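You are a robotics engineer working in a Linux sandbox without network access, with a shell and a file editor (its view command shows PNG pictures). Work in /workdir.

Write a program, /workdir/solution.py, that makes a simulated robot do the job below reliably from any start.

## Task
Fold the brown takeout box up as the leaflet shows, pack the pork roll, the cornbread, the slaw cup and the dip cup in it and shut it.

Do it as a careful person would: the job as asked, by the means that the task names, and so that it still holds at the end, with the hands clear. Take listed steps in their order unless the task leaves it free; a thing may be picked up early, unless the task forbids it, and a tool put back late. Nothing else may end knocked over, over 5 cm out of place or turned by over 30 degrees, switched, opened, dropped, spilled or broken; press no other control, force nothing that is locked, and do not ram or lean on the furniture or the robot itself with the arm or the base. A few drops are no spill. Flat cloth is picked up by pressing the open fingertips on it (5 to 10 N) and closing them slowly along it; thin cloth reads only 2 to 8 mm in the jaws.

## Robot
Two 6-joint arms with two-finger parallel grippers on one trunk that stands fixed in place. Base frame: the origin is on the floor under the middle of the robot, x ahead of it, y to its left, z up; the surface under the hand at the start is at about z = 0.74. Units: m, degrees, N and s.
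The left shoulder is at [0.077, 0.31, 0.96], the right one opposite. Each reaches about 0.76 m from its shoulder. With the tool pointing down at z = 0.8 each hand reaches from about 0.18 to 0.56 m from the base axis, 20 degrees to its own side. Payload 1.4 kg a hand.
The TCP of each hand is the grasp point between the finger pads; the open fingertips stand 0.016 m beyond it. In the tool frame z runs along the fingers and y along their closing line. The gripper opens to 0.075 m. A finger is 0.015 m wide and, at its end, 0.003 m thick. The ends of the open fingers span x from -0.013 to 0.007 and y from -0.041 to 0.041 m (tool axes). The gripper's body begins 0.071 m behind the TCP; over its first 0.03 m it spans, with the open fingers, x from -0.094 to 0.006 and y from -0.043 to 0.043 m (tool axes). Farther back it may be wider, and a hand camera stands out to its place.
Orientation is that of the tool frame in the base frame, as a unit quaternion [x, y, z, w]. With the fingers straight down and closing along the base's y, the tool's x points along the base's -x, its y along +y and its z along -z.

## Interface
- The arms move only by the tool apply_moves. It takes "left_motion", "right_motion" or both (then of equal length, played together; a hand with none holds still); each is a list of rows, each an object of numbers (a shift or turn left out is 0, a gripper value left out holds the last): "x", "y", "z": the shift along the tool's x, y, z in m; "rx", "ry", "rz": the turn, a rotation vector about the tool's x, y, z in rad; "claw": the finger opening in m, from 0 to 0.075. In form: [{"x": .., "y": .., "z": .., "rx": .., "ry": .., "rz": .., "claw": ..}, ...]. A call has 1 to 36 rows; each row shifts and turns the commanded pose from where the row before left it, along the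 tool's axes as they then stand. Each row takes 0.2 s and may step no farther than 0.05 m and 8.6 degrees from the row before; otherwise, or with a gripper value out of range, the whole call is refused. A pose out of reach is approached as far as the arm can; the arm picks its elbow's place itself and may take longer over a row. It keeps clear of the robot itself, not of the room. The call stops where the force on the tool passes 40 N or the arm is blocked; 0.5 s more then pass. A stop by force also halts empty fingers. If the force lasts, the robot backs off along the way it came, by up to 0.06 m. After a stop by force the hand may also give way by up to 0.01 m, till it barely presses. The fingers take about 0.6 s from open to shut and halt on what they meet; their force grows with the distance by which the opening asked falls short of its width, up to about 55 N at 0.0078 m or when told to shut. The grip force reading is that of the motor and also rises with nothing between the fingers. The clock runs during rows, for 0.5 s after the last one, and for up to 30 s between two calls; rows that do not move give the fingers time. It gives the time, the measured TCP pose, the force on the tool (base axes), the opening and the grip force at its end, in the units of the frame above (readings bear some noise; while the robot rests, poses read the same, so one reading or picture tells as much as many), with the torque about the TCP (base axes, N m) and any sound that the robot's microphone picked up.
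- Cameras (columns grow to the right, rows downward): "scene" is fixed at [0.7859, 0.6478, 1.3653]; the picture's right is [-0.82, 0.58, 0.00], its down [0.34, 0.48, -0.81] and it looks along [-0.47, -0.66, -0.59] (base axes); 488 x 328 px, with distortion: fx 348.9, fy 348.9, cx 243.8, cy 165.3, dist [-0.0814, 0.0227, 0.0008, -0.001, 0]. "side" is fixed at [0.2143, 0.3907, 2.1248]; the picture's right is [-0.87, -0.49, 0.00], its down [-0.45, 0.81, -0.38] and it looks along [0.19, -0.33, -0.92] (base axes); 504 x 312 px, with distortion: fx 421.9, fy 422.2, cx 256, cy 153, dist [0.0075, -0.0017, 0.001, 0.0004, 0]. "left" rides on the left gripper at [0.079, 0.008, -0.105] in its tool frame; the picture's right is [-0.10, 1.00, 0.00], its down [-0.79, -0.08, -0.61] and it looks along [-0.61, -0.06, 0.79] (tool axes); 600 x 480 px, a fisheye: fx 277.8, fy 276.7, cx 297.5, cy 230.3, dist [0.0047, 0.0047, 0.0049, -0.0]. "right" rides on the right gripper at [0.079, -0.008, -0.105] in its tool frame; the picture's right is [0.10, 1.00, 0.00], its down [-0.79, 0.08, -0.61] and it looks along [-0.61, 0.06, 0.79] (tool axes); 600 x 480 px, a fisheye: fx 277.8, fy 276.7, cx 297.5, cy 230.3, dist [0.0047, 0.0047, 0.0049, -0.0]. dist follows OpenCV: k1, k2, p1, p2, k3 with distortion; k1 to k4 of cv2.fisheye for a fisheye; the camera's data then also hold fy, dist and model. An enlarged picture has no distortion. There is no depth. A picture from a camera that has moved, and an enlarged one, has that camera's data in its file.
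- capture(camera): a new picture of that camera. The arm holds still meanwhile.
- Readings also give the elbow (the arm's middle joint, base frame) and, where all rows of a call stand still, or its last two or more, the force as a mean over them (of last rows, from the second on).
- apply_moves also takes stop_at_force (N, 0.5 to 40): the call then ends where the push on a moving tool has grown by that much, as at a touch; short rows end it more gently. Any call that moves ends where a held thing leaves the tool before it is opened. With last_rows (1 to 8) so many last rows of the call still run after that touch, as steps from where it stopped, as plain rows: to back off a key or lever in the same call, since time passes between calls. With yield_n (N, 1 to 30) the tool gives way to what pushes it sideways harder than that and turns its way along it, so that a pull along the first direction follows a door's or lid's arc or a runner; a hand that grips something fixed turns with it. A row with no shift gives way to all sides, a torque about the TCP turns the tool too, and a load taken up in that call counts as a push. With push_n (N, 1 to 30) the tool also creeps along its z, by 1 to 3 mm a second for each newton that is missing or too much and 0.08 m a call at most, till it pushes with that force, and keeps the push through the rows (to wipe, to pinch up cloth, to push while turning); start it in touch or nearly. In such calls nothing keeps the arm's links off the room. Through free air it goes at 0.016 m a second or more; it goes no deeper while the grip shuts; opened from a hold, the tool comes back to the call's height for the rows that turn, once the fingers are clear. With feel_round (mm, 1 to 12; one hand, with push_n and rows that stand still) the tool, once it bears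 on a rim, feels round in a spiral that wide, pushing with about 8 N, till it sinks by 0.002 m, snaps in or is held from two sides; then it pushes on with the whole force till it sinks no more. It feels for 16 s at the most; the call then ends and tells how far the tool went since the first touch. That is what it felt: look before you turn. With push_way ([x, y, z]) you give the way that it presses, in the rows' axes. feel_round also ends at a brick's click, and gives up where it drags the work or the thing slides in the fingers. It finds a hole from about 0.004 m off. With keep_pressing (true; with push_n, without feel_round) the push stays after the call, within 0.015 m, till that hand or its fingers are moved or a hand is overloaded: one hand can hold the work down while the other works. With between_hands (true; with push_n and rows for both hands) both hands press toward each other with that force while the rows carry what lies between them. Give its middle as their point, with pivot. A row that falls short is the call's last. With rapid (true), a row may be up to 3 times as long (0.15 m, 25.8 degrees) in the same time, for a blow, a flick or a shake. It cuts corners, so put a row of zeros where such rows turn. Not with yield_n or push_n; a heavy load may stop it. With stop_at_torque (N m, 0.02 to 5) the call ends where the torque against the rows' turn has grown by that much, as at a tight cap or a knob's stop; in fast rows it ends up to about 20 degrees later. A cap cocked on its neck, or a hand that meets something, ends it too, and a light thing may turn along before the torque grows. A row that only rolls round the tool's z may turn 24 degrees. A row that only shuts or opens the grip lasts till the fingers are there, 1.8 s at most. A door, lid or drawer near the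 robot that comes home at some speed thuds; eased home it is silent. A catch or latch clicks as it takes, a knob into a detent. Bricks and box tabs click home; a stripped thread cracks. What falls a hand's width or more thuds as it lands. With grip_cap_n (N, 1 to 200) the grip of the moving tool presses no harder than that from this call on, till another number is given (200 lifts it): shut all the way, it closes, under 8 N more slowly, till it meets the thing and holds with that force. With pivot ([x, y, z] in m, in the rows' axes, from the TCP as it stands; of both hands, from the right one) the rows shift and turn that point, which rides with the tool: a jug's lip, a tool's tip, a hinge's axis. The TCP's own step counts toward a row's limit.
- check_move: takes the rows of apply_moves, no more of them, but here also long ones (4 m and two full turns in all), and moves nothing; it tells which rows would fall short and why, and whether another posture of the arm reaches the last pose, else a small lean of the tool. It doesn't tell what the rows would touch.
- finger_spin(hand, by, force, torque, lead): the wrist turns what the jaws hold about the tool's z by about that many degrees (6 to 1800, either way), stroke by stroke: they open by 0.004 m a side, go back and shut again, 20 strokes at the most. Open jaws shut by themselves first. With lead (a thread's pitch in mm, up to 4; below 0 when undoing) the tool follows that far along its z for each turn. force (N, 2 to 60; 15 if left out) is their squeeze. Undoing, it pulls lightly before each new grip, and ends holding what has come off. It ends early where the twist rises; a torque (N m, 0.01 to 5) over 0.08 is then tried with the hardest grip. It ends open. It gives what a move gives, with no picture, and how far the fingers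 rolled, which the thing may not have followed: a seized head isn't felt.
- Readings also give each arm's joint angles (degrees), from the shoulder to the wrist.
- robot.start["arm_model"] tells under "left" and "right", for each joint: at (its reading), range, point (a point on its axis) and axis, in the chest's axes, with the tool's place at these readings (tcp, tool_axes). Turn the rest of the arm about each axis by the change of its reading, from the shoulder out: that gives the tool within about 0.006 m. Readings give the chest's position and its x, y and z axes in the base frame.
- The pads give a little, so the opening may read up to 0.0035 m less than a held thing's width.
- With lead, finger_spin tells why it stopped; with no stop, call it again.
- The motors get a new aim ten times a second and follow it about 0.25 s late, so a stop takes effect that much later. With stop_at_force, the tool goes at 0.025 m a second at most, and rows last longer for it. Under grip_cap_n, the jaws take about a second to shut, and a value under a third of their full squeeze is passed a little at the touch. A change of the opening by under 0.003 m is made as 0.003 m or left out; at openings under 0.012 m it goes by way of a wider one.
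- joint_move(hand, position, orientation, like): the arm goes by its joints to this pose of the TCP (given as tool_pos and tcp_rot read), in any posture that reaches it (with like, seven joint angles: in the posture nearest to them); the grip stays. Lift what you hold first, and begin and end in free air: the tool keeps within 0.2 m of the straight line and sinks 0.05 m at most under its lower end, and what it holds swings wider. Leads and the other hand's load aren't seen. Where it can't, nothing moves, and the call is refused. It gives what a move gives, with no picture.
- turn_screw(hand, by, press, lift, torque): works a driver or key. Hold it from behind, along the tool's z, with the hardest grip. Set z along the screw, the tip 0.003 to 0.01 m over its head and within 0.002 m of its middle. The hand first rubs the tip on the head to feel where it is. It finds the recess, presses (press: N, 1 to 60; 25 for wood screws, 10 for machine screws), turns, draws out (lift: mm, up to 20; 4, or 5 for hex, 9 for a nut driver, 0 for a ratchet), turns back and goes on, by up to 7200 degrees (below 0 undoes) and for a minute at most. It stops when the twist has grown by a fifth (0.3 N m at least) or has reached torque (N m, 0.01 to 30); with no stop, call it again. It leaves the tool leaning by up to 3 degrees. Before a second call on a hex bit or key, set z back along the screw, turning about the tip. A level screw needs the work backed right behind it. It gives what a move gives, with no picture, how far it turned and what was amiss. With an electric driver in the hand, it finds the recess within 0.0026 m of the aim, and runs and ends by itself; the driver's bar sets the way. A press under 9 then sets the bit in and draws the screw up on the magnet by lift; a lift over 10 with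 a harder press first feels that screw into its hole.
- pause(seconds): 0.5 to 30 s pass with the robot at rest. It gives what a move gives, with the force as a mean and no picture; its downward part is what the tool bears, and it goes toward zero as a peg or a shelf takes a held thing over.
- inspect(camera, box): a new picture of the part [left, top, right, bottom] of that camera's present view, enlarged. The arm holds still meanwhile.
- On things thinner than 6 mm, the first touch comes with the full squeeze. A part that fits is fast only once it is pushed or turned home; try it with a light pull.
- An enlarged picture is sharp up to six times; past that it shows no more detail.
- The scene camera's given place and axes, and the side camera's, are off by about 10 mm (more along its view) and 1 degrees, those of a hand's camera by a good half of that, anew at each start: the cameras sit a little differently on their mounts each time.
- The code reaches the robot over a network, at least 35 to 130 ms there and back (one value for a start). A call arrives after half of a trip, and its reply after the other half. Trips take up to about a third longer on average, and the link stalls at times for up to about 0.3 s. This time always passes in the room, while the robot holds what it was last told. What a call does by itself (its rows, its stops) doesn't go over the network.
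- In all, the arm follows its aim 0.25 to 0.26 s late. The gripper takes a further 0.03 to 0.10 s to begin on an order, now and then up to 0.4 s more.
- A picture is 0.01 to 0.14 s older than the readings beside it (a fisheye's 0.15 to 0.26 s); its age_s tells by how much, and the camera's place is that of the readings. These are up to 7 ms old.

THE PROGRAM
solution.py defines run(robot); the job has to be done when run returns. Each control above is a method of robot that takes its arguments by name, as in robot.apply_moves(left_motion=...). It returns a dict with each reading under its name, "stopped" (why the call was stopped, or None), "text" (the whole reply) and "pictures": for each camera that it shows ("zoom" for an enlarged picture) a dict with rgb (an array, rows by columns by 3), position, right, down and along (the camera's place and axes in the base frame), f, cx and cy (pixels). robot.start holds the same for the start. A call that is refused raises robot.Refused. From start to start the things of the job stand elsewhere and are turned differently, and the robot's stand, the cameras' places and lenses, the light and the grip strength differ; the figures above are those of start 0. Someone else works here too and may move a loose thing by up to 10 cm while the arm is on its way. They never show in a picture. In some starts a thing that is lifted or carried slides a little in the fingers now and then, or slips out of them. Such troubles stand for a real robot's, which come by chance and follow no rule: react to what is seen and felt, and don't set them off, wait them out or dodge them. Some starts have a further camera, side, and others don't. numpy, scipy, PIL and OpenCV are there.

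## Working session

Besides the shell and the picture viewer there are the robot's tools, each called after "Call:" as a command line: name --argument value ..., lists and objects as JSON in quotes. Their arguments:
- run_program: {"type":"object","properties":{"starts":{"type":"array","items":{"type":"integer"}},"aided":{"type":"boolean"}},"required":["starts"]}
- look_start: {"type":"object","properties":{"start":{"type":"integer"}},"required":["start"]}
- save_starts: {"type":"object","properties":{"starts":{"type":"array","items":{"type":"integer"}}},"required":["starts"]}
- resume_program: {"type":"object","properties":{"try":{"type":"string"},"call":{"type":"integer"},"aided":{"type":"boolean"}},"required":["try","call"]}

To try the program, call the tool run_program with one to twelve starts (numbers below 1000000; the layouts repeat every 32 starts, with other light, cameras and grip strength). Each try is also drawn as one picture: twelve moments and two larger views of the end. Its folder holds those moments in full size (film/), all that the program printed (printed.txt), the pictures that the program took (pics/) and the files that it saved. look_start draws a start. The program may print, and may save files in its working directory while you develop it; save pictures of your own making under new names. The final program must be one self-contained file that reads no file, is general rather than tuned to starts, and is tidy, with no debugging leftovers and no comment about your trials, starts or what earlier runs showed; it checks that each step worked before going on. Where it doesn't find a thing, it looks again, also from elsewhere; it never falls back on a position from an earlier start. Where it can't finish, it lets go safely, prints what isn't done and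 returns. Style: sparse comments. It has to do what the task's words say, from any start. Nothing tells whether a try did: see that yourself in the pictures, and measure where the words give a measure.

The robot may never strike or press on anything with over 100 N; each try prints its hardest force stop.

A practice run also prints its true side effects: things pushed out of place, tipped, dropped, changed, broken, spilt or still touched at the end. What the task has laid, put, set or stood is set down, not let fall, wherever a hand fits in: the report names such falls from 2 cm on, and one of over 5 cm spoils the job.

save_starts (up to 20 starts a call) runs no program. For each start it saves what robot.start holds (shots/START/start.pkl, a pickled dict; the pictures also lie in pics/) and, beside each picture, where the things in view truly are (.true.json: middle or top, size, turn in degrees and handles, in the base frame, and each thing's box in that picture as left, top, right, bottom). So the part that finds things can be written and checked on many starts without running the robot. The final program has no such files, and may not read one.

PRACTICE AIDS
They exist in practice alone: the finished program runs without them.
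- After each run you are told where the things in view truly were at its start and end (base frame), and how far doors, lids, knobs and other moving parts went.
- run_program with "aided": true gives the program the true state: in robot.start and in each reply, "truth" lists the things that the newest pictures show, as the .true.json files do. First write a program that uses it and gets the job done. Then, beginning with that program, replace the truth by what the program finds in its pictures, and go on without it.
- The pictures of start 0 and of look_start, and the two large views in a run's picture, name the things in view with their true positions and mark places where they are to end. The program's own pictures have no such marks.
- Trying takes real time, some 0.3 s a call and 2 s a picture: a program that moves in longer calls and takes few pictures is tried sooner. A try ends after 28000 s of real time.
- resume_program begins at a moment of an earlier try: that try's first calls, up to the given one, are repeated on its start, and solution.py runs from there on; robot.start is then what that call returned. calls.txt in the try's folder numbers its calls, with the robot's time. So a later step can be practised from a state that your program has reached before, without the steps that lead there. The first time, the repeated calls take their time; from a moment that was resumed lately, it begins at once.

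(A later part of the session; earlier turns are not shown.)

```bash
cd /workdir && ls && wc -l src/* && cat src/g_hands.py
```

```text
blank.png
build.py
dbg
dev
ed.py
f26.err
f4.err
fmap.py
fmap26.txt
fmap4.txt
found.pkl
geo.py
last.sh
lay.py
lay2.py
layouts.pkl
ld.py
lg.sh
lint.py
lock
log.txt
m.png
m2.png
mk.sh
mk097
mock.py
mock1.txt
mock_a.txt
mock_b.txt
mock_src.py
mont.py
nip3.py
nipstat.py
nipstat2.py
nt.py
obs.pkl
old
ov.py
pics
res.sh
runs
settle.txt
shots
smap.py
solution.py
src
src_091
src_092
src_095
src_096
src_097
src_bak1
src_bak2
start0
t.py
t1.py
t2.py
t3.py
t4.py
t5.py
t_cmd.py
t_dip.py
t_ear.py
t_emap.py
t_fit.py
t_food.py
t_front.py
t_gl.py
t_grip.py
t_lay.py
t_look.py
t_ov.py
t_pk.py
t_pk2.py
t_scan.py
t_tint.py
t_top.py
t_vis.py
t_way.py
tools
tp.py
tv.py
x_full.txt
x_mix.txt
x_nip.txt
x_nip2.txt
x_nip3.txt
x_nip4.txt
x_roll.txt
   163 src/a_core.py
   355 src/b_model.py
   355 src/c_see.py
   233 src/d_arm.py
   748 src/e_plan.py
   202 src/f_cell.py
   430 src/g_hands.py
   224 src/h_job.py
  2710 total


class Pin:
    """Shut fingers that hold the card down and meet the other hand's push."""

    def __init__(self, arm, tip, R, load):
        arm.path([Point(tip - UP * 0.002, R, rows=2), Point(tip, R, -UP * 4), Point(tip, R, -UP * load)], step=0.02)
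        log('   pin', arm.name, (arm.pos - tip) * 1000)  #D
        arm.check(0.015)
        self.arm, self.load, self.anchor, self.counter = arm, load, arm.pos, ZERO

    @property
    def slid(self):
        return (self.arm.pos - self.anchor) * [1, 1, 0]

    def against(self, way):
        self.counter = capped(self.counter - self.slid * 40, 1.5)
        return [Point(*self.arm.goal, capped(self.counter - point.force * [1, 1, 0], 0.45 * self.load) - UP * self.load) for point in way]

    def lift(self):
        tip, R = self.arm.goal[0] + self.slid, self.arm.goal[1]
        self.arm.path([Point(tip, R, -UP * 3), Point(tip + UP * 0.008, R), Point(tip - R[:, 2] * 0.04, R)], step=0.02)


def braced(arm, pin, way, **options):
    """Moves one hand while the other meets its push; tells how far the held card has slid."""
    play({arm: way} | ({pin.arm: pin.against(way)} if pin else {}), step=0.02, **options)
    if pin and norm(pin.slid) > 0.025:
        raise Failed('the card has slid away')
    return pin.slid if pin else ZERO


def pose_of(touch, R):
    return touch.tips(touch.turn @ R), touch.turn @ R


def withdraw(arm, claw=None, rows=0):
    tip, R = arm.goal
    arm.path([Point(tip, R, claw=claw, rows=rows)] * bool(rows) + [Point(tip - R[:, 2] * 0.05, R)], grip_cap_n=200)


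SQUEEZE = {'pork roll': 4.5, 'cornbread': 4, 'slaw cup': 6, 'dip cup': 6}
WEIGHT = {'pork roll': 2, 'cornbread': 0.6, 'slaw cup': 0.8, 'dip cup': 0.5}


class Hands(Cell):
    """The things that the hands can do."""

    def pair_plans(self, box, name, but=()):
        sweeps, spots, load = pair_job(box, name)
        spots = [spot for spot in spots if self.table.inside(spot) > 0.02]
        arms = self.arms[::-1] if name in ('near',) + CHAIN + FRONT_EARS else self.arms
        things = [(middle, R, half - 0.005 * (name == 'back')) for middle, R, half in self.things(but, box)]
        return plan_pair(arms, sweeps, spots, load, things), load

    def enter(self, option, way=None):
        """Brings the hand to just before its first touch."""
        arm, first = option.arm, option.sweep.touches[0]
        tip, R = pose_of(first, option.R)
        self.follow(arm, self.way_to(arm, option.entry, R, first.width) if way is None else way, first.width)
        self.glance(arm)
        arm.go(tip + first.away * 0.012)
        arm.settle()
        arm.check()

    def pair(self, name):
        """Holds the card down with one hand and brings the other to the panel."""
        plans, load = self.pair_plans(self.box, name)
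        for merit, option, spot, grip in [plan for plan in plans[:6] if plan.merit > 0.15]:
            arm, first = option.arm, option.sweep.touches[0]
            q = arm.other.joints(spot, grip)
            pinning = cloud(arm.other, q, [q, loaded(arm.other.name, q, -UP * load)])
            try:
                self.make_way(arm, pinning)
                ways = self.way_to(arm.other, spot - grip[:, 2] * 0.04, grip), self.way_to(arm, option.entry, first.turn @ option.R, first.width, pinning)
            except Failed:
                log('   no way')  #D
                continue
            log(' pair %.2f' % merit, name, arm.name, 'z', option.R[:, 2] @ self.box.R, 'x', option.R[:, 0] @ self.box.R, 'pin', self.box.b(spot)[:2] * 1000, grip[:, 2] @ self.box.R)  #D
            self.follow(arm.other, ways[0])
            self.glance(arm.other)
            arm.other.go(spot + UP * 0.006)
            arm.other.settle(2)
            arm.other.check()
            pin = Pin(arm.other, spot, grip, load)
            self.enter(option, ways[1])
            return arm, pin, option
        raise Failed(f'the hands can\'t get at the {name} panel together')

    def part(self, arm, pin):
        self.watch([arm])
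        pin.lift()

    def stroke(self, arm, pin, R, touches):
        """Follows the touches, and pushes harder where the panel lags; tells the poses that it went through."""
        poses, first = [pose_of(touch, R) for touch in touches], touches[0]
        slid = drift = found = ZERO
        if first.thrust:
            tip, axes = poses[0]
            down = -UP * 1.5 * (tip[2] - lowest(axes) < TABLE + 0.003)
            slid = braced(arm, pin, [Point(tip - first.away * 0.004, axes, down, rows=3), Point(tip, axes, down - first.away * first.thrust, rows=3)])
            found = first.away * np.clip((arm.pos - slid - tip) @ first.away, -0.006, 0.008)
            say(arm, first, tip + slid, slid)  #D
        extra = 0.0
        for (tip, axes), touch in zip(poses[1:], touches[1:]):
            for _ in range(4 if touch is touches[-1] else touch.rounds):
                force = touch.force - touch.away * extra
                point = Point(tip + slid + found + drift, axes, force * arm.bearable(tip, axes, force, LAG + 0.008 - norm(drift)), claw=touch.width, rows=2)
                slid = braced(arm, pin, [point], grip_cap_n=30)
                say(arm, touch, tip + slid + found, slid)  #D
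                error = tip + slid + found - arm.pos
                lag = -error @ touch.away
                drift, extra = touch.trim(np.clip(drift + 0.7 * error, -0.025, 0.025)), np.clip(extra + 200 * lag, 0, 6)
                if lag > (0.015 if touch.name in ('lid',) + EARS else 0.03):
                    raise Failed(f'the {touch.name} panel is stuck')
                if lag < -0.012 and touch.thrust > 4:
                    raise Failed(f'the fingers have slipped over the edge of the {touch.name} panel')
                if -0.008 < lag < 0.0025:
                    break
        return [Point(tip + slid + found, axes) for tip, axes in poses]

    def crease(self, arm, pin, touch, R):
        """Bears on a folded wall till it has sunk far enough to stay upright afterwards."""
        hinge, M = self.box.bent({touch.name: 0}).hinge(touch.name)

        def polar():
            out, along, up = (arm.pos - hinge) @ M
            return 0.044 - np.hypot(out, up), np.degrees(np.arctan2(up, out)), along

        along, sunk, pull, first = polar()[2], 0.0, 0.0, None
        for step in range(11):
            short, _, now = polar()
            pull += 80 * short
            axes = M @ ry(-137 - sunk)
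            force = axes[:, 2] * norm(touch.force) * np.clip(0.044 / (0.044 - short), 1, 1.35) * min(1, 0.35 * (step + 1))
            force = force * arm.bearable(arm.pos, R, force) + axes[:, 0] * np.clip(pull + 200 * short, -4, 5)
            braced(arm, pin, [Point(arm.pos + M[:, 1] * (along - now), R, force, rows=3)])
            first = first or polar()[1]
            sunk = max(0, polar()[1] - first)
            log('   crease short %.1f a %.1f sunk %.1f' % (polar()[0] * 1000, polar()[1], sunk), force @ axes, tstr(touch.name))  #D
            if sunk > 19:
                break

    def fold(self, name):
        arm, pin, option = self.pair(name)
        touches = [touch for touch in option.sweep.touches if norm(touch.force) < 8]
        way = self.stroke(arm, pin, option.R, touches)
        if len(touches) < len(option.sweep.touches):
            self.crease(arm, pin, option.sweep.touches[-1], option.R)
        else:
            self.robot.pause(seconds=2)
        log('   held', tstr())  #D
        turned, hinge = outcome(name, self.box), HINGE.get(name, name)
        braced(arm, pin, [point for point, touch in zip(way, touches) if touch.box.angles[hinge] > turned[hinge] - 28][::-1])
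        self.box.angles.update(turned)
        tip, R = arm.goal
        braced(arm, pin, [Point(tip - R[:, 2] * 0.05, R)])
        self.part(arm, pin)
        self.look(list(turned))

    def straighten(self, wall):
        """Stands a wall right up, so that its ear lies low enough for the inner wall to pass over it."""
        boxes = [self.box.bent({wall: a}) for a in (self.box.angles[wall], 90, 95)]
        merit, _, option = plan_haul(self.arms, boxes, [name for name in WALLS + EARS if wall in lineage(name)], self.things())
        log(' straighten %.2f' % merit, wall)  #D
        if merit > 0.2:
            self.haul(option)
            self.box.angles[wall] = 87
            self.look([wall])

    def clamp(self, arm, pin, tip, R, squeeze):
        """Shuts the fingers on the front wall and its inner wall, no harder than it takes; tells whether these now lie together."""
        for cap in squeeze, squeeze + 6, 32, 50:
            braced(arm, pin, [Point(tip, R, claw=0, rows=8)], grip_cap_n=cap)
            log('   clamp', cap, arm.width * 1000, arm.squeeze, (arm.pos - tip) @ self.box.R * 1000, arm.clicks, tstr(CHAIN))  #D
            if arm.width < 0.0115:
                break
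        return 0.005 < arm.width < 0.015

    def lock_front(self):
        """Rolls the inner wall over and draws its tabs down into their slots with a grip that is light enough to slide on the front wall."""
        for wall in [wall for wall in WALLS if self.box.angles[wall] < 87]:
            self.straighten(wall)
        checkpoint(self, 'top')  #D
        arm, pin, option = self.pair('top')
        last, R, before = option.sweep.touches[-1], option.R, arm.clicks
        tip = self.stroke(arm, pin, R, option.sweep.touches)[-1].tip + Saddle(self.box, last.along, 0.0085, 0.042, 0.01, 0).tips(R) - last.tips(R)
        for squeeze in 14, 10, 7, 12, 17, 5, 9:
            if not self.clamp(arm, pin, tip, R, squeeze):
                break
            tip = np.r_[arm.pos[:2], tip[2]]
            if arm.clicks < before + 2:
                arm.path([Point(tip, R, -UP * 22 * arm.bearable(tip, R, -UP * 22), rows=7)] * 2)
                log('   push %.2f' % arm.bearable(tip, R, -UP * 22), arm.width * 1000, arm.squeeze, (arm.pos - tip) @ self.box.R * 1000, arm.clicks, tstr())  #D
                arm.path([Point(arm.pos, R, -UP * 2, rows=3)])
            if arm.clicks >= before + 2:
                break
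            arm.path([Point(arm.pos, R, claw=0.015, rows=3), Point(tip, R, rows=2)], grip_cap_n=200)
            log('   eased', arm.width * 1000, (arm.pos - tip) @ self.box.R * 1000, tstr(CHAIN))  #D
        self.box.angles.update(LOCKED)
        arm.path([Point(arm.pos, R, claw=0.045, rows=5), Point(tip + UP * 0.06, R)], grip_cap_n=200)
        self.part(arm, pin)
        self.see_front()
        return arm.clicks - before

    def see_front(self, spread=0.0):
        """Looks at the front wall and its inner wall, whose two creases can't be told apart."""
        angles = self.box.angles
        angles.update(top=0, inner=angles['top'] + angles['inner'])
        self.look(['front', 'inner'], spread)
        bend = angles['inner']
        angles.update(LOCKED if angles['front'] > 82 and bend > 140 else {'top': bend / 2, 'inner': bend / 2} if angles['front'] > 30 else {})

    def land(self, arm, bite, roll, share):
        high = bite.point(roll, WIDE, 0.02 + bite.length * sind(bite.box.angles[bite.name]))
        self.clear_for(arm, bite.moments())
        self.travel(arm, *high[:2], WIDE)
        self.glance(arm)
        arm.path([bite.point(roll, WIDE, 0.007)])
        arm.settle(2)
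        arm.path([bite.point(roll, WIDE, -0.001, rows=2), bite.point(roll, WIDE, 0, 2.5, 0, share, rows=2), bite.point(roll, WIDE, 0, 9, 0, share, rows=2)])
        arm.check()

    def let_go(self, arm, bite, roll):
        bite.foot = bite.foot + 0.7 * bite.slip(arm, roll)
        way = bite.point(roll, arm.width, 0, 8), bite.point(roll, WIDE, 0, 5, claw=WIDE, rows=3), bite.point(roll * 0.7, WIDE, 0.008), bite.point(0, WIDE, 0.07)
        arm.path(way, grip_cap_n=200)

    def nip(self, arm, bite, load):
        """Takes the panel between its edge and the crease and rolls it up. The hand bears inward to spare the inner finger's hold."""
        angle = bite.box.angles[bite.name]
        roll, share, reach = min(2, angle / 8 * (angle > 7) - 2), 0.2 * (angle < 7), bite.length * cosd(angle)
        self.land(arm, bite, roll, 2 * share)
        st('press', bite, arm)  #D
        arm.path([bite.point(roll, reach + bite.behind - 0.001, 0, 12, 1, share, claw=reach + 0.002, rows=5)], grip_cap_n=5)
        st('close', bite, arm)  #D
        bite.foot = bite.foot + 0.7 * bite.slip(arm, roll)
        down = min(load, NIP * arm.bearable(*bite.point(bite.top / 3, arm.width, 0, NIP, 0.3 * NIP)[:3]))
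        inward, edge = 0.3 * down, 0.62 * down + 5
        arm.path([bite.point(roll, arm.width, 0, down, inward, share, rows=2), bite.point(roll, arm.width, 0, down, inward, share, claw=reach - 0.002, rows=2)],
                 grip_cap_n=edge - inward / 2)
        st('load', bite, arm)  #D
        for k, roll in enumerate(np.linspace(5, bite.top, 7)):
            width, cap = arm.width, max(3, edge - roll / 30 - (inward * cosd(roll) + down * sind(roll)) / 2)
            arm.path([bite.point(roll, width - roll / 40000, 0, down, inward, 0, 0.2, claw=reach - 0.0055 + 0.0035 * (k % 2), rows=2 + (k == 0))], grip_cap_n=cap)
            st('r%d' % roll, bite, arm)  #D
            if arm.width < width - 0.005:
                break
        self.let_go(arm, bite, roll)

    def lift(self, name, least):
        """Nips a flat panel till it stands high enough for a finger to get under it."""
        arms = self.arms
        for _ in range(4):
            merit, arm, bite = plan_bite(arms, self.box, name, self.things()) if slope(self.box, name) < least else NO_PLAN
            if merit < 0.1:
                break
            log(' nip %.2f' % merit, name, arm.name, 'top', bite.top, bite.stance[:, 2], bite.stance[:, 0])  #D
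            self.nip(arm, bite, max(17, NIP - 3 * arm.overloads))
            self.box.angles[name], arms = max(self.box.angles[name], 8), [arm]
            self.look([name], hands=arms)
        arms[0].overloads = 0
        if slope(self.box, name) < STEPS[name].nip - 1:
            raise Failed(f'the {name} panel stays flat')

    def lift_lid(self):
        """Raises the lid by a wing, so that it stays off the table."""
        arm, pin, option = self.pair('back')
        way = [Point(*pose_of(touch, option.R), touch.box.hinge('lid')[1] @ vec(0.5, 0, 1), rows=2) for touch in option.sweep.touches]
        arm.go(way[0].tip)
        arm.grip(0, 8)
        log('   wing', arm.width * 1000, arm.squeeze)  #D
        for point in way[1:]:
            braced(arm, pin, [point])
            say(arm, option.sweep.touches[0], point.tip, pin.slid)  #D
        self.robot.pause(seconds=5)
        log('   held', tstr())  #D
        braced(arm, pin, [Point(*point[:2]) for point in way[-2:1:-1] or way[:1]])
        withdraw(arm, 0.03, 3)
        self.box.angles.update(back=18, lid=1)
        self.part(arm, pin)
        self.look(['back'])

    def shut(self):
        merit, arm, how = plan_shut(self.arms, self.box, self.things())
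        if merit < 0.15:
            raise Failed('the hands can\'t get at the lid together')
        (press, tuck, stop), other = how, arm.other
        log(' shut %.2f' % merit, arm.name, press.R[:, 2] @ self.box.R, (tuck.sweep.touches[0].turn @ tuck.R)[:, 2] @ self.box.R, stop.R[:, 2] @ self.box.R)  #D
        self.make_way(other, press.balls)
        self.enter(press)
        self.stroke(arm, None, press.R, press.sweep.touches)
        self.box.angles.update(back=90, lid=67)
        self.enter(tuck)
        first, caged, *touches = tuck.sweep.touches
        other.go(*pose_of(caged, tuck.R))
        other.settle(1)
        arm.path([Point(arm.pos + first.away * 0.015, press.R), Point(arm.pos + first.away * 0.02 - press.R[:, 2] * 0.03, press.R)])
        log('   caged', tstr())  #D
        self.box.angles.update(back=86, lid=71)
        foot = stop.sweep.touches[0]
        tip = foot.tips(stop.R) - foot.away * 0.001
        self.travel(arm, stop.entry, stop.R)
        for point, times in (tip + foot.away * 0.011 + UP * 0.004, 2), (tip + UP * 0.003, 1):
            arm.go(point)
            arm.settle(times)
        pin, drift = Pin(arm, tip, stop.R, 8), ZERO
        for touch in touches:
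            tip, R = pose_of(touch, tuck.R)
            for _ in range(4):
                slid = braced(other, pin, [Point(tip + drift, R, touch.force, claw=touch.width, rows=2)])
                say(other, touch, tip, slid)  #D
                error = tip - other.pos
                drift = np.clip(drift + 0.7 * error, -0.025, 0.025)
                if error @ touch.inward < 0.002 and abs(error @ touch.away) < 0.003:
                    break
        self.robot.pause(seconds=5)
        other.path([Point(other.pos + UP * z, R, rows=2) for z in (0.004, 0.012, 0.03, 0.06)])
        self.box.angles.update(back=89, lid=92, flap=86)
        self.part(other, pin)
        self.watch()
        self.robot.pause(seconds=8)
        self.look(['back', 'lid'])

    def drag(self, arm, spot, stance, goal):
        """Slides the flat card with the open fingers pressed on it. It slips under them, and so stops short of the goal."""
        R = self.box.R @ stance
        tip, end = (box.w(spot) + UP * lowest(R) for box in (self.box, goal))
        self.clear_for(arm, [(point, R, -UP * DRAG) for point in (tip, (tip + end) / 2, end)])
        self.travel(arm, tip + UP * 0.05, R, WIDE)
        self.glance(arm)
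        arm.go(tip + UP * 0.006)
        arm.settle(2)
        arm.path([Point(tip - UP * 0.002, R, rows=2), Point(tip, R, -UP * DRAG, rows=2)])
        arm.check(0.015)
        start, pull = arm.pos, unit(end - tip) * DRAG * 0.4
        arm.path([Point(tip, R, pull - UP * DRAG), Point(end, R, pull - UP * DRAG)], step=0.015)
        arm.path([Point(end, R, pull - UP * DRAG + capped((end - arm.pos) * [150, 150, 0], 2), rows=2)])
        log('   left', (end - arm.pos) * 1000, tstr())  #D
        self.box.set(*(self.box.c + (arm.pos - start) * 0.72)[:2], self.box.yaw)
        tip = np.r_[arm.pos[:2], tip[2]]
        arm.path([Point(tip, R, -UP * DRAG, rows=2), Point(tip, R, -UP * 2), Point(tip + UP * 0.01, R), Point(tip + UP * 0.05, R)], step=0.02)

    def haul(self, option):
        """Takes an upright panel through the option's states, and the box with it."""
        arm, touches = option.arm, option.sweep.touches
        self.clear_for(arm, [(touch.P - touch.turn @ option.R[:, 2] * back, touch.turn @ option.R, ZERO) for touch in touches for back in (0, 0.06)])
        self.enter(option)
        arm.go(touches[0].P)
        arm.grip(0, 20)
        log('   wall', touches[0].name, arm.width * 1000, arm.squeeze, tstr())  #D
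        if arm.width < 0.018:
            arm.path([Point(touch.P, touch.turn @ option.R, -UP * 0.5) for touch in touches[1:]], step=0.02, turn=5)
            arm.settle()
            self.box.set(*(touches[-1].box.c + arm.pos - touches[-1].P)[:2], touches[-1].box.yaw)
            log('   left', (arm.pos - touches[-1].P) * 1000, tstr())  #D
        arm.path([Point(*arm.goal, claw=0.027, rows=3)], grip_cap_n=200)
        arm.bias, arm.goal = np.zeros(6), (arm.pos, arm.goal[1])
        withdraw(arm)

    def hover(self, name, goals):
        """Brings the open hand over the food as its camera shows it; tells how to carry it from there."""
        for _ in range(4):
            food = self.foods[name]
            merit, arm, how = plan_carry(self.arms, food, goals, self.box, self.things([name]))
            if not arm:
                break
            tip, R, goal, turn = how
            log(' carry %.2f' % merit, name, arm.name, tip * 1000, R[:, 2], goal.pose * [1000, 1000, 1], '%.0f' % turn)  #D
            self.clear_for(arm, [(at.w(tip) + UP * z, at.R @ R, ZERO) for at in stations(food, goal, turn)[::2] for z in (0, HIGH)])
            self.travel(arm, food.w(tip) + UP * 0.065, food.R @ R, food.wide)
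            arm.go(food.w(tip) + UP * 0.045)
            arm.settle(2)
            found = self.spot(name, [self.shot(arm.name)], food.c, 0.03)
            if not found:
                self.find_foods([name], food.c, 0.14)
                continue
            period = food.turns()[1]
            change = 0 if food.round else (found.yaw - food.yaw + period / 2) % period - period / 2
            self.foods[name] = Food(name, *found.c[:2], food.yaw + change)
            log('   seen', (found.c - food.c) * 1000, '%.1f' % change)  #D
            if norm(found.c - food.c) < 0.008 and abs(change) < 8:
                return arm, tip, R, goal, turn - change
        raise Failed(f'the hands can\'t get at the {name}')

    def set_down(self, arm, food, tip, R):
        """Lowers the held food onto that place and leaves it there."""
        end = food.w(tip)
        arm.go(end + UP * 0.006, food.R @ R, step=0.02)
        arm.settle(1)
        arm.go(end - UP * 0.003, step=0.005)
        log('   down', arm.width * 1000, (arm.pos - end) * 1000, fstr(food.name))  #D
        arm.burden = ZERO
        arm.path([Point(end, food.R @ R, claw=min(food.wide, max(food.loose, arm.width + 0.009)), rows=4)], grip_cap_n=200)
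        arm.go(end + UP * HIGH, step=0.02)

    def carry(self, name, goals):
        """Takes the food to one of the goals; tells where it was set down."""
        arm, tip, R, goal, turn = self.hover(name, goals)
        food = self.foods[name]
        stops, goal = stations(food, goal, turn), Food(name, *goal.c[:2], food.yaw + turn, goal.floor)
        way = [Point(at.w(tip) + UP * z, at.R @ R) for at, z in zip(stops, heights(arm, stops, tip, R, self.box, self.things([name])))]
        arm.go(food.w(tip) + UP * 0.03, food.R @ R)
        arm.go(food.w(tip), step=0.015)
        arm.settle(2)
        arm.check()
        arm.path([Point(*arm.goal, claw=0, rows=4)], grip_cap_n=SQUEEZE[name])
        width, arm.burden = arm.width, UP * WEIGHT[name]
        log('   shut', arm.width * 1000, arm.squeeze, (arm.pos - food.w(tip)) * 1000, fstr(name))  #D
        try:
            for leg in way[:1], way[1:]:
                if not max(0.6 * food.size[1], width - 0.008) < arm.width < food.size[1] + 0.012:
                    raise Failed(f'the {name} is not in the hand')
                arm.path(leg, slips=0)
                log('   leg', arm.width * 1000, arm.squeeze, (arm.pos - arm.goal[0]) * 1000, fstr(name))  #D
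            arm.settle(2)
            if arm.width < width - 0.008:
                raise Failed(f'the {name} has slipped from the hand')
        except Failed:
            arm.take_stock()
            if arm.width > 0.6 * food.size[1]:
                arm.path(way[np.argmin([apart(arm.goal, point) for point in way])::-1])
                self.set_down(arm, food, tip, R)
            self.foods[name] = stops[np.argmin([apart(arm.goal, point) for point in way])]
            raise
        if goal.floor > TABLE:
            self.glance(arm)
        self.set_down(arm, goal, tip, R)
        self.foods[name] = goal
        return arm
```

```bash
cd /workdir && cat src/h_job.py
```

```text
LID_STEPS = TUCKS + ('back',)
STAGES = WALLS + EARS, ('inner',), ('top',), ('pack',), LID_STEPS, ('shut',)
GOOD, TRIES, TROUBLES = 0.55, 6, 16


def alike(a, b):
    return (norm(a[..., :2] - b[:2]) < 0.035) & (np.abs(wrap(a[..., 2] - b[2])) < 10)


class Job(Hands):
    def __init__(self, robot):
        super().__init__(robot)
        self.tries, self.shunned = dict.fromkeys(STEPS, 0), {step: [] for step in STEPS}
        self.peak, self.least = dict.fromkeys(WALLS + EARS, 0), {step: rule.nip for step, rule in STEPS.items()}
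        self.stage, self.troubles, self.clicks, self.locked = 0, 0, 0, False

    def done(self, step):
        angles = self.box.angles
        if step == 'pack':
            return not self.foods
        if step == 'shut':
            return angles['back'] > 80 and angles['back'] + angles['lid'] > 172
        if step == 'top':
            return self.locked and (self.clicks >= 2 or self.tries[step] >= 3)
        if step in self.peak:
            self.peak[step] = max(self.peak[step], angles[step]) * (angles[step] > 65)
        return self.peak.get(step, angles[HINGE.get(step, step)]) >= STEPS[step].enough - 1.5 * max(0, self.tries[step] - 1)

    def flat(self, step, box):
        """Whether the step's panel lies too low for a finger to get under it."""
        return STEPS[step].nip > 0 and slope(box, step) < self.least[step]

    def left(self):
        now = [step for stage in STAGES[self.stage:self.stage + 1] for step in stage if not self.done(step)]
        return now + [step for stage in STAGES[self.stage + 1:] for step in stage]

    def merit(self, step, box, but=()):
        """How well the hands could do the step with the box there."""
        if step == 'pack':
            return 1.5 - site(step, box, box.pose[None], self.leaflet, self.table, [])[0][0]
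        if step == 'shut':
            return plan_shut(self.arms, box, self.things(but, box)).merit
        nipping = 1
        if self.flat(step, box):
            nipping, box = plan_bite(self.arms, box, step, self.things(but, box)).merit + 0.15, box.bent({step: self.least[step] + 4})
        return nipping if nipping < 0.3 else min(nipping, max([plan.merit for plan in self.pair_plans(box, step, but)[0]], default=-1))

    def in_the_way(self, slabs, room=ROOMY):
        return [name for name, food in self.foods.items() if slab_gap(*food.balls(), slabs) < room]

    def sweeps_over(self, step, box, goal):
        return claim(step, goal) + [slab for share in (0.2, 0.4, 0.6, 0.8) for slab in between(box, goal, share).shape() if norm(goal.c - box.c) > 0.01]

    def suits(self, step, least):
        """Whether the step can be done with the box where it is."""
        gap = site(step, self.box, self.box.pose[None], self.leaflet, self.table, [])[1][0]
        shunned = any(alike(self.box.pose, pose) for pose in self.shunned[step])
        return gap > 0 and not shunned and not self.in_the_way(claim(step, self.box), 0.012) and self.merit(step, self.box) > least

    def choose(self, steps):
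        """Where the box should stand for the first step, and all the room that it will need till it is packed."""
        step, best = steps[0], (-np.inf, 0)
        poses, boxes, costs = itinerary(steps, self.box, self.leaflet, self.table, list(self.foods.values()))
        cost = costs[0] + 3 * np.any([alike(poses, pose) for pose in self.shunned[step]], 0)
        for _ in range(8):
            k = np.argmin(cost)
            goal = self.box.moved(poses[k])
            best = max(best, (self.merit(step, goal, self.in_the_way(self.sweeps_over(step, self.box, goal))), k))
            log('  try', step, poses[k] * [1000, 1000, 1], 'cost %.2f merit %.2f' % (cost[k], best[0]))  #D
            if best[0] > GOOD + 0.05:
                break
            cost[alike(poses, poses[k])] += 2
        if best[0] < 0.25:
            raise Failed(f'there is no place for the step "{step}"')
        k, last, claimed = best[1], self.box, []
        for step, box, cost in list(zip(steps, boxes, costs))[:steps.index('pack') + 1 if 'pack' in steps else 0]:
            k = np.argmin(cost) if claimed and cost[k] > cost.min() + MOVE else k
            claimed.append(self.sweeps_over(step, box.moved(last.pose), box.moved(poses[k])))
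            last = box.moved(poses[k])
        return self.box.moved(poses[best[1]]), claimed

    def shelve(self, name, claimed):
        """Moves a food to a free place within easy reach: if possible, one that the box won't need later either."""
        for count in range(len(claimed), 0, -1):
            goals = shelves(self.foods[name], self.box.shape() + sum(claimed[:count], []), self.things([name]), self.table)
            if goals and plan_carry(self.arms, self.foods[name], goals, self.box, self.things([name])).arm:
                self.carry(name, goals)
                return
        raise Failed(f'there is no room for the {name}')

    def move_box(self, goal):
        """Takes the box to the goal, or as far toward it as one hand can."""
        things = self.things(self.packed)
        for least, share in ((0.45, 1), (0.45, 0.6), (0.3, 1), (0.3, 0.6), (0.2, 0.35)):
            stop = between(self.box, goal, share)
            merit, arm, how = plan_haul(self.arms, [between(self.box, stop, k / 4) for k in range(5)], handles(self.box), things)
            log(' haul %.2f' % merit, arm and arm.name, share, self.box.pose * [1000, 1000, 1], goal.pose * [1000, 1000, 1])  #D
            if merit > least:
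                self.haul(how)
                return self.look(spread=0.03)
            if not self.locked and norm(stop.c - self.box.c) > 0.01:
                stop.set(*(stop.c + capped((stop.c - self.box.c) * 0.35, 0.045))[:2], self.box.yaw)
                merit, arm, how = plan_drag(self.arms, self.box, stop, self.table, things)
                log(' drag %.2f' % merit, arm and arm.name)  #D
                if merit > least:
                    self.drag(arm, *how, stop)
                    return self.look(spread=0.04)
        raise Failed('the hands can\'t move the box')

    def arrange(self, step):
        """Clears foods away and moves the box till the step can be done."""
        for least in (GOOD, GOOD, 0.45, 0.45, 0.35, 0.3, 0.25):
            if self.suits(step, least):
                return
            goal, claimed = self.choose(self.left())
            self.shunned[step].append(goal.pose)
            for name in self.in_the_way(claimed[0]) if claimed else ():
                self.shelve(name, claimed)
            self.shunned[step].pop()
            if norm(goal.c - self.box.c) < 0.012 and abs(wrap(goal.yaw - self.box.yaw)) < 3:
                return
            self.move_box(goal)

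    def places(self, name):
        """Where the food goes in the box: the pork roll along the back, the rest in a row before it."""
        taken = {other: x for other, (x, *_) in self.packed.items()}
        if name == 'pork roll':
            spots = [(0, 0.053)]
        elif name == 'dip cup':
            spots = [((taken['cornbread'] + taken['slaw cup']) / 2, -0.034)]
        else:
            spots = [(x, -0.034) for x in (-0.057, 0.057) if x * taken.get('cornbread', 0) <= 0]
        return [Food(name, *self.box.w(x, y, 0)[:2], self.box.yaw, TABLE + CARD) for x, y in spots]

    def pack(self):
        for name in [name for name in Food.KINDS if name in self.foods]:
            if plan_carry(self.arms, self.foods[name], self.places(name), self.box, self.things([name])).merit < 0.3:
                self.shelve(name, [[]])
            arm = self.carry(name, self.places(name))
            self.find_packed(name, [arm])

    def find_packed(self, name, hands=None):
        """Looks for the food in the box; tells whether it is there."""
        found = self.spot(name, self.shots(self.box.w(PANELS['base'][3]), hands), self.box.c, 0.1, TABLE + CARD)
        if found and (np.abs(self.box.b(found.c)[:2]) < 0.075).all():
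            self.packed[name] = *self.box.b(found.c)[:2], found.yaw - self.box.yaw
            del self.foods[name]
            log('   packed', name, vec(*self.packed[name]) * [1000, 1000, 1])  #D
        elif hands:
            raise Failed(f'the {name} is not to be seen in the box')
        return name in self.packed

    def do(self, step):
        if self.flat(step, self.box):
            self.lift(step, self.least[step])
        self.least[step] = min(14, self.least[step] + 5)
        if step == 'top':
            self.clicks += self.lock_front()
            self.locked = self.box.angles['top'] == LOCKED['top']
        else:
            {'pack': self.pack, 'back': self.lift_lid, 'shut': self.shut}.get(step, lambda: self.fold(step))()

    def free_hands(self):
        """Takes the load off both hands and draws them back from whatever they touch."""
        for arm in self.arms:
            arm.bias, arm.burden = np.zeros(6), ZERO
            arm.take_stock()
        for arm in sorted(self.arms, key=lambda a: -a.pos[2]):
            if arm.pos[2] < TABLE + 0.06 or room(arm, arm.q, self.box, self.things(), (), arm.width) < 0.025:
                try:
                    withdraw(arm, min(WIDE, arm.width + 0.02) if arm.width > 0.0015 else None, 4)
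                except Failed:
                    continue

    def recover(self, step):
        """Finds out how the box and the foods stand after some trouble."""
        self.free_hands()
        if step in CHAIN:
            self.see_front(0.04)
        else:
            self.look(lineage(step)[::-1] if step in EARS else {'shut': ['back', 'lid'], 'pack': []}.get(step, [step]), 0.04)
        shots = self.foods and self.shots(np.concatenate([food.c + hor(vec(0, 90, 180, 270)) * 0.1 for food in self.foods.values()]))
        for name, food in list(self.foods.items()):
            found = self.spot(name, shots, food.c, 0.015)
            if found:
                self.foods[name] = found
            elif not (self.locked and self.find_packed(name)):
                self.find_foods([name], food.c, 0.16)

    def attempt(self, step):
        self.focus = vec(0, 0.2 if step in LID_STEPS else 0, 0.02)
        if self.tries[step] >= TRIES or self.troubles >= TROUBLES:
            raise Failed(f'the step "{step}" does not succeed')
        if self.tries[step] >= 2:
            self.shunned[step].append(self.box.pose)
        try:
            self.arrange(step)
            self.tries[step] += 1
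            self.do(step)
        except Failed as reason:
            print(f'Trouble at the step "{step}": {reason}')
            self.troubles += 1
            self.recover(step)

    def work(self):
        while self.stage < len(STAGES):
            step = next((step for step in STAGES[self.stage] if not self.done(step)), None)
            if step:
                checkpoint(self, step)  #D
                self.attempt(step)
            else:
                self.stage += 1


def run(robot):
    job = Job(robot)
    try:
        job.survey()
        job.work()
    except (Failed, robot.Refused) as reason:
        print(f'Stopped: {reason}. Not done: {", ".join(job.left())}.')
        job.free_hands()
```

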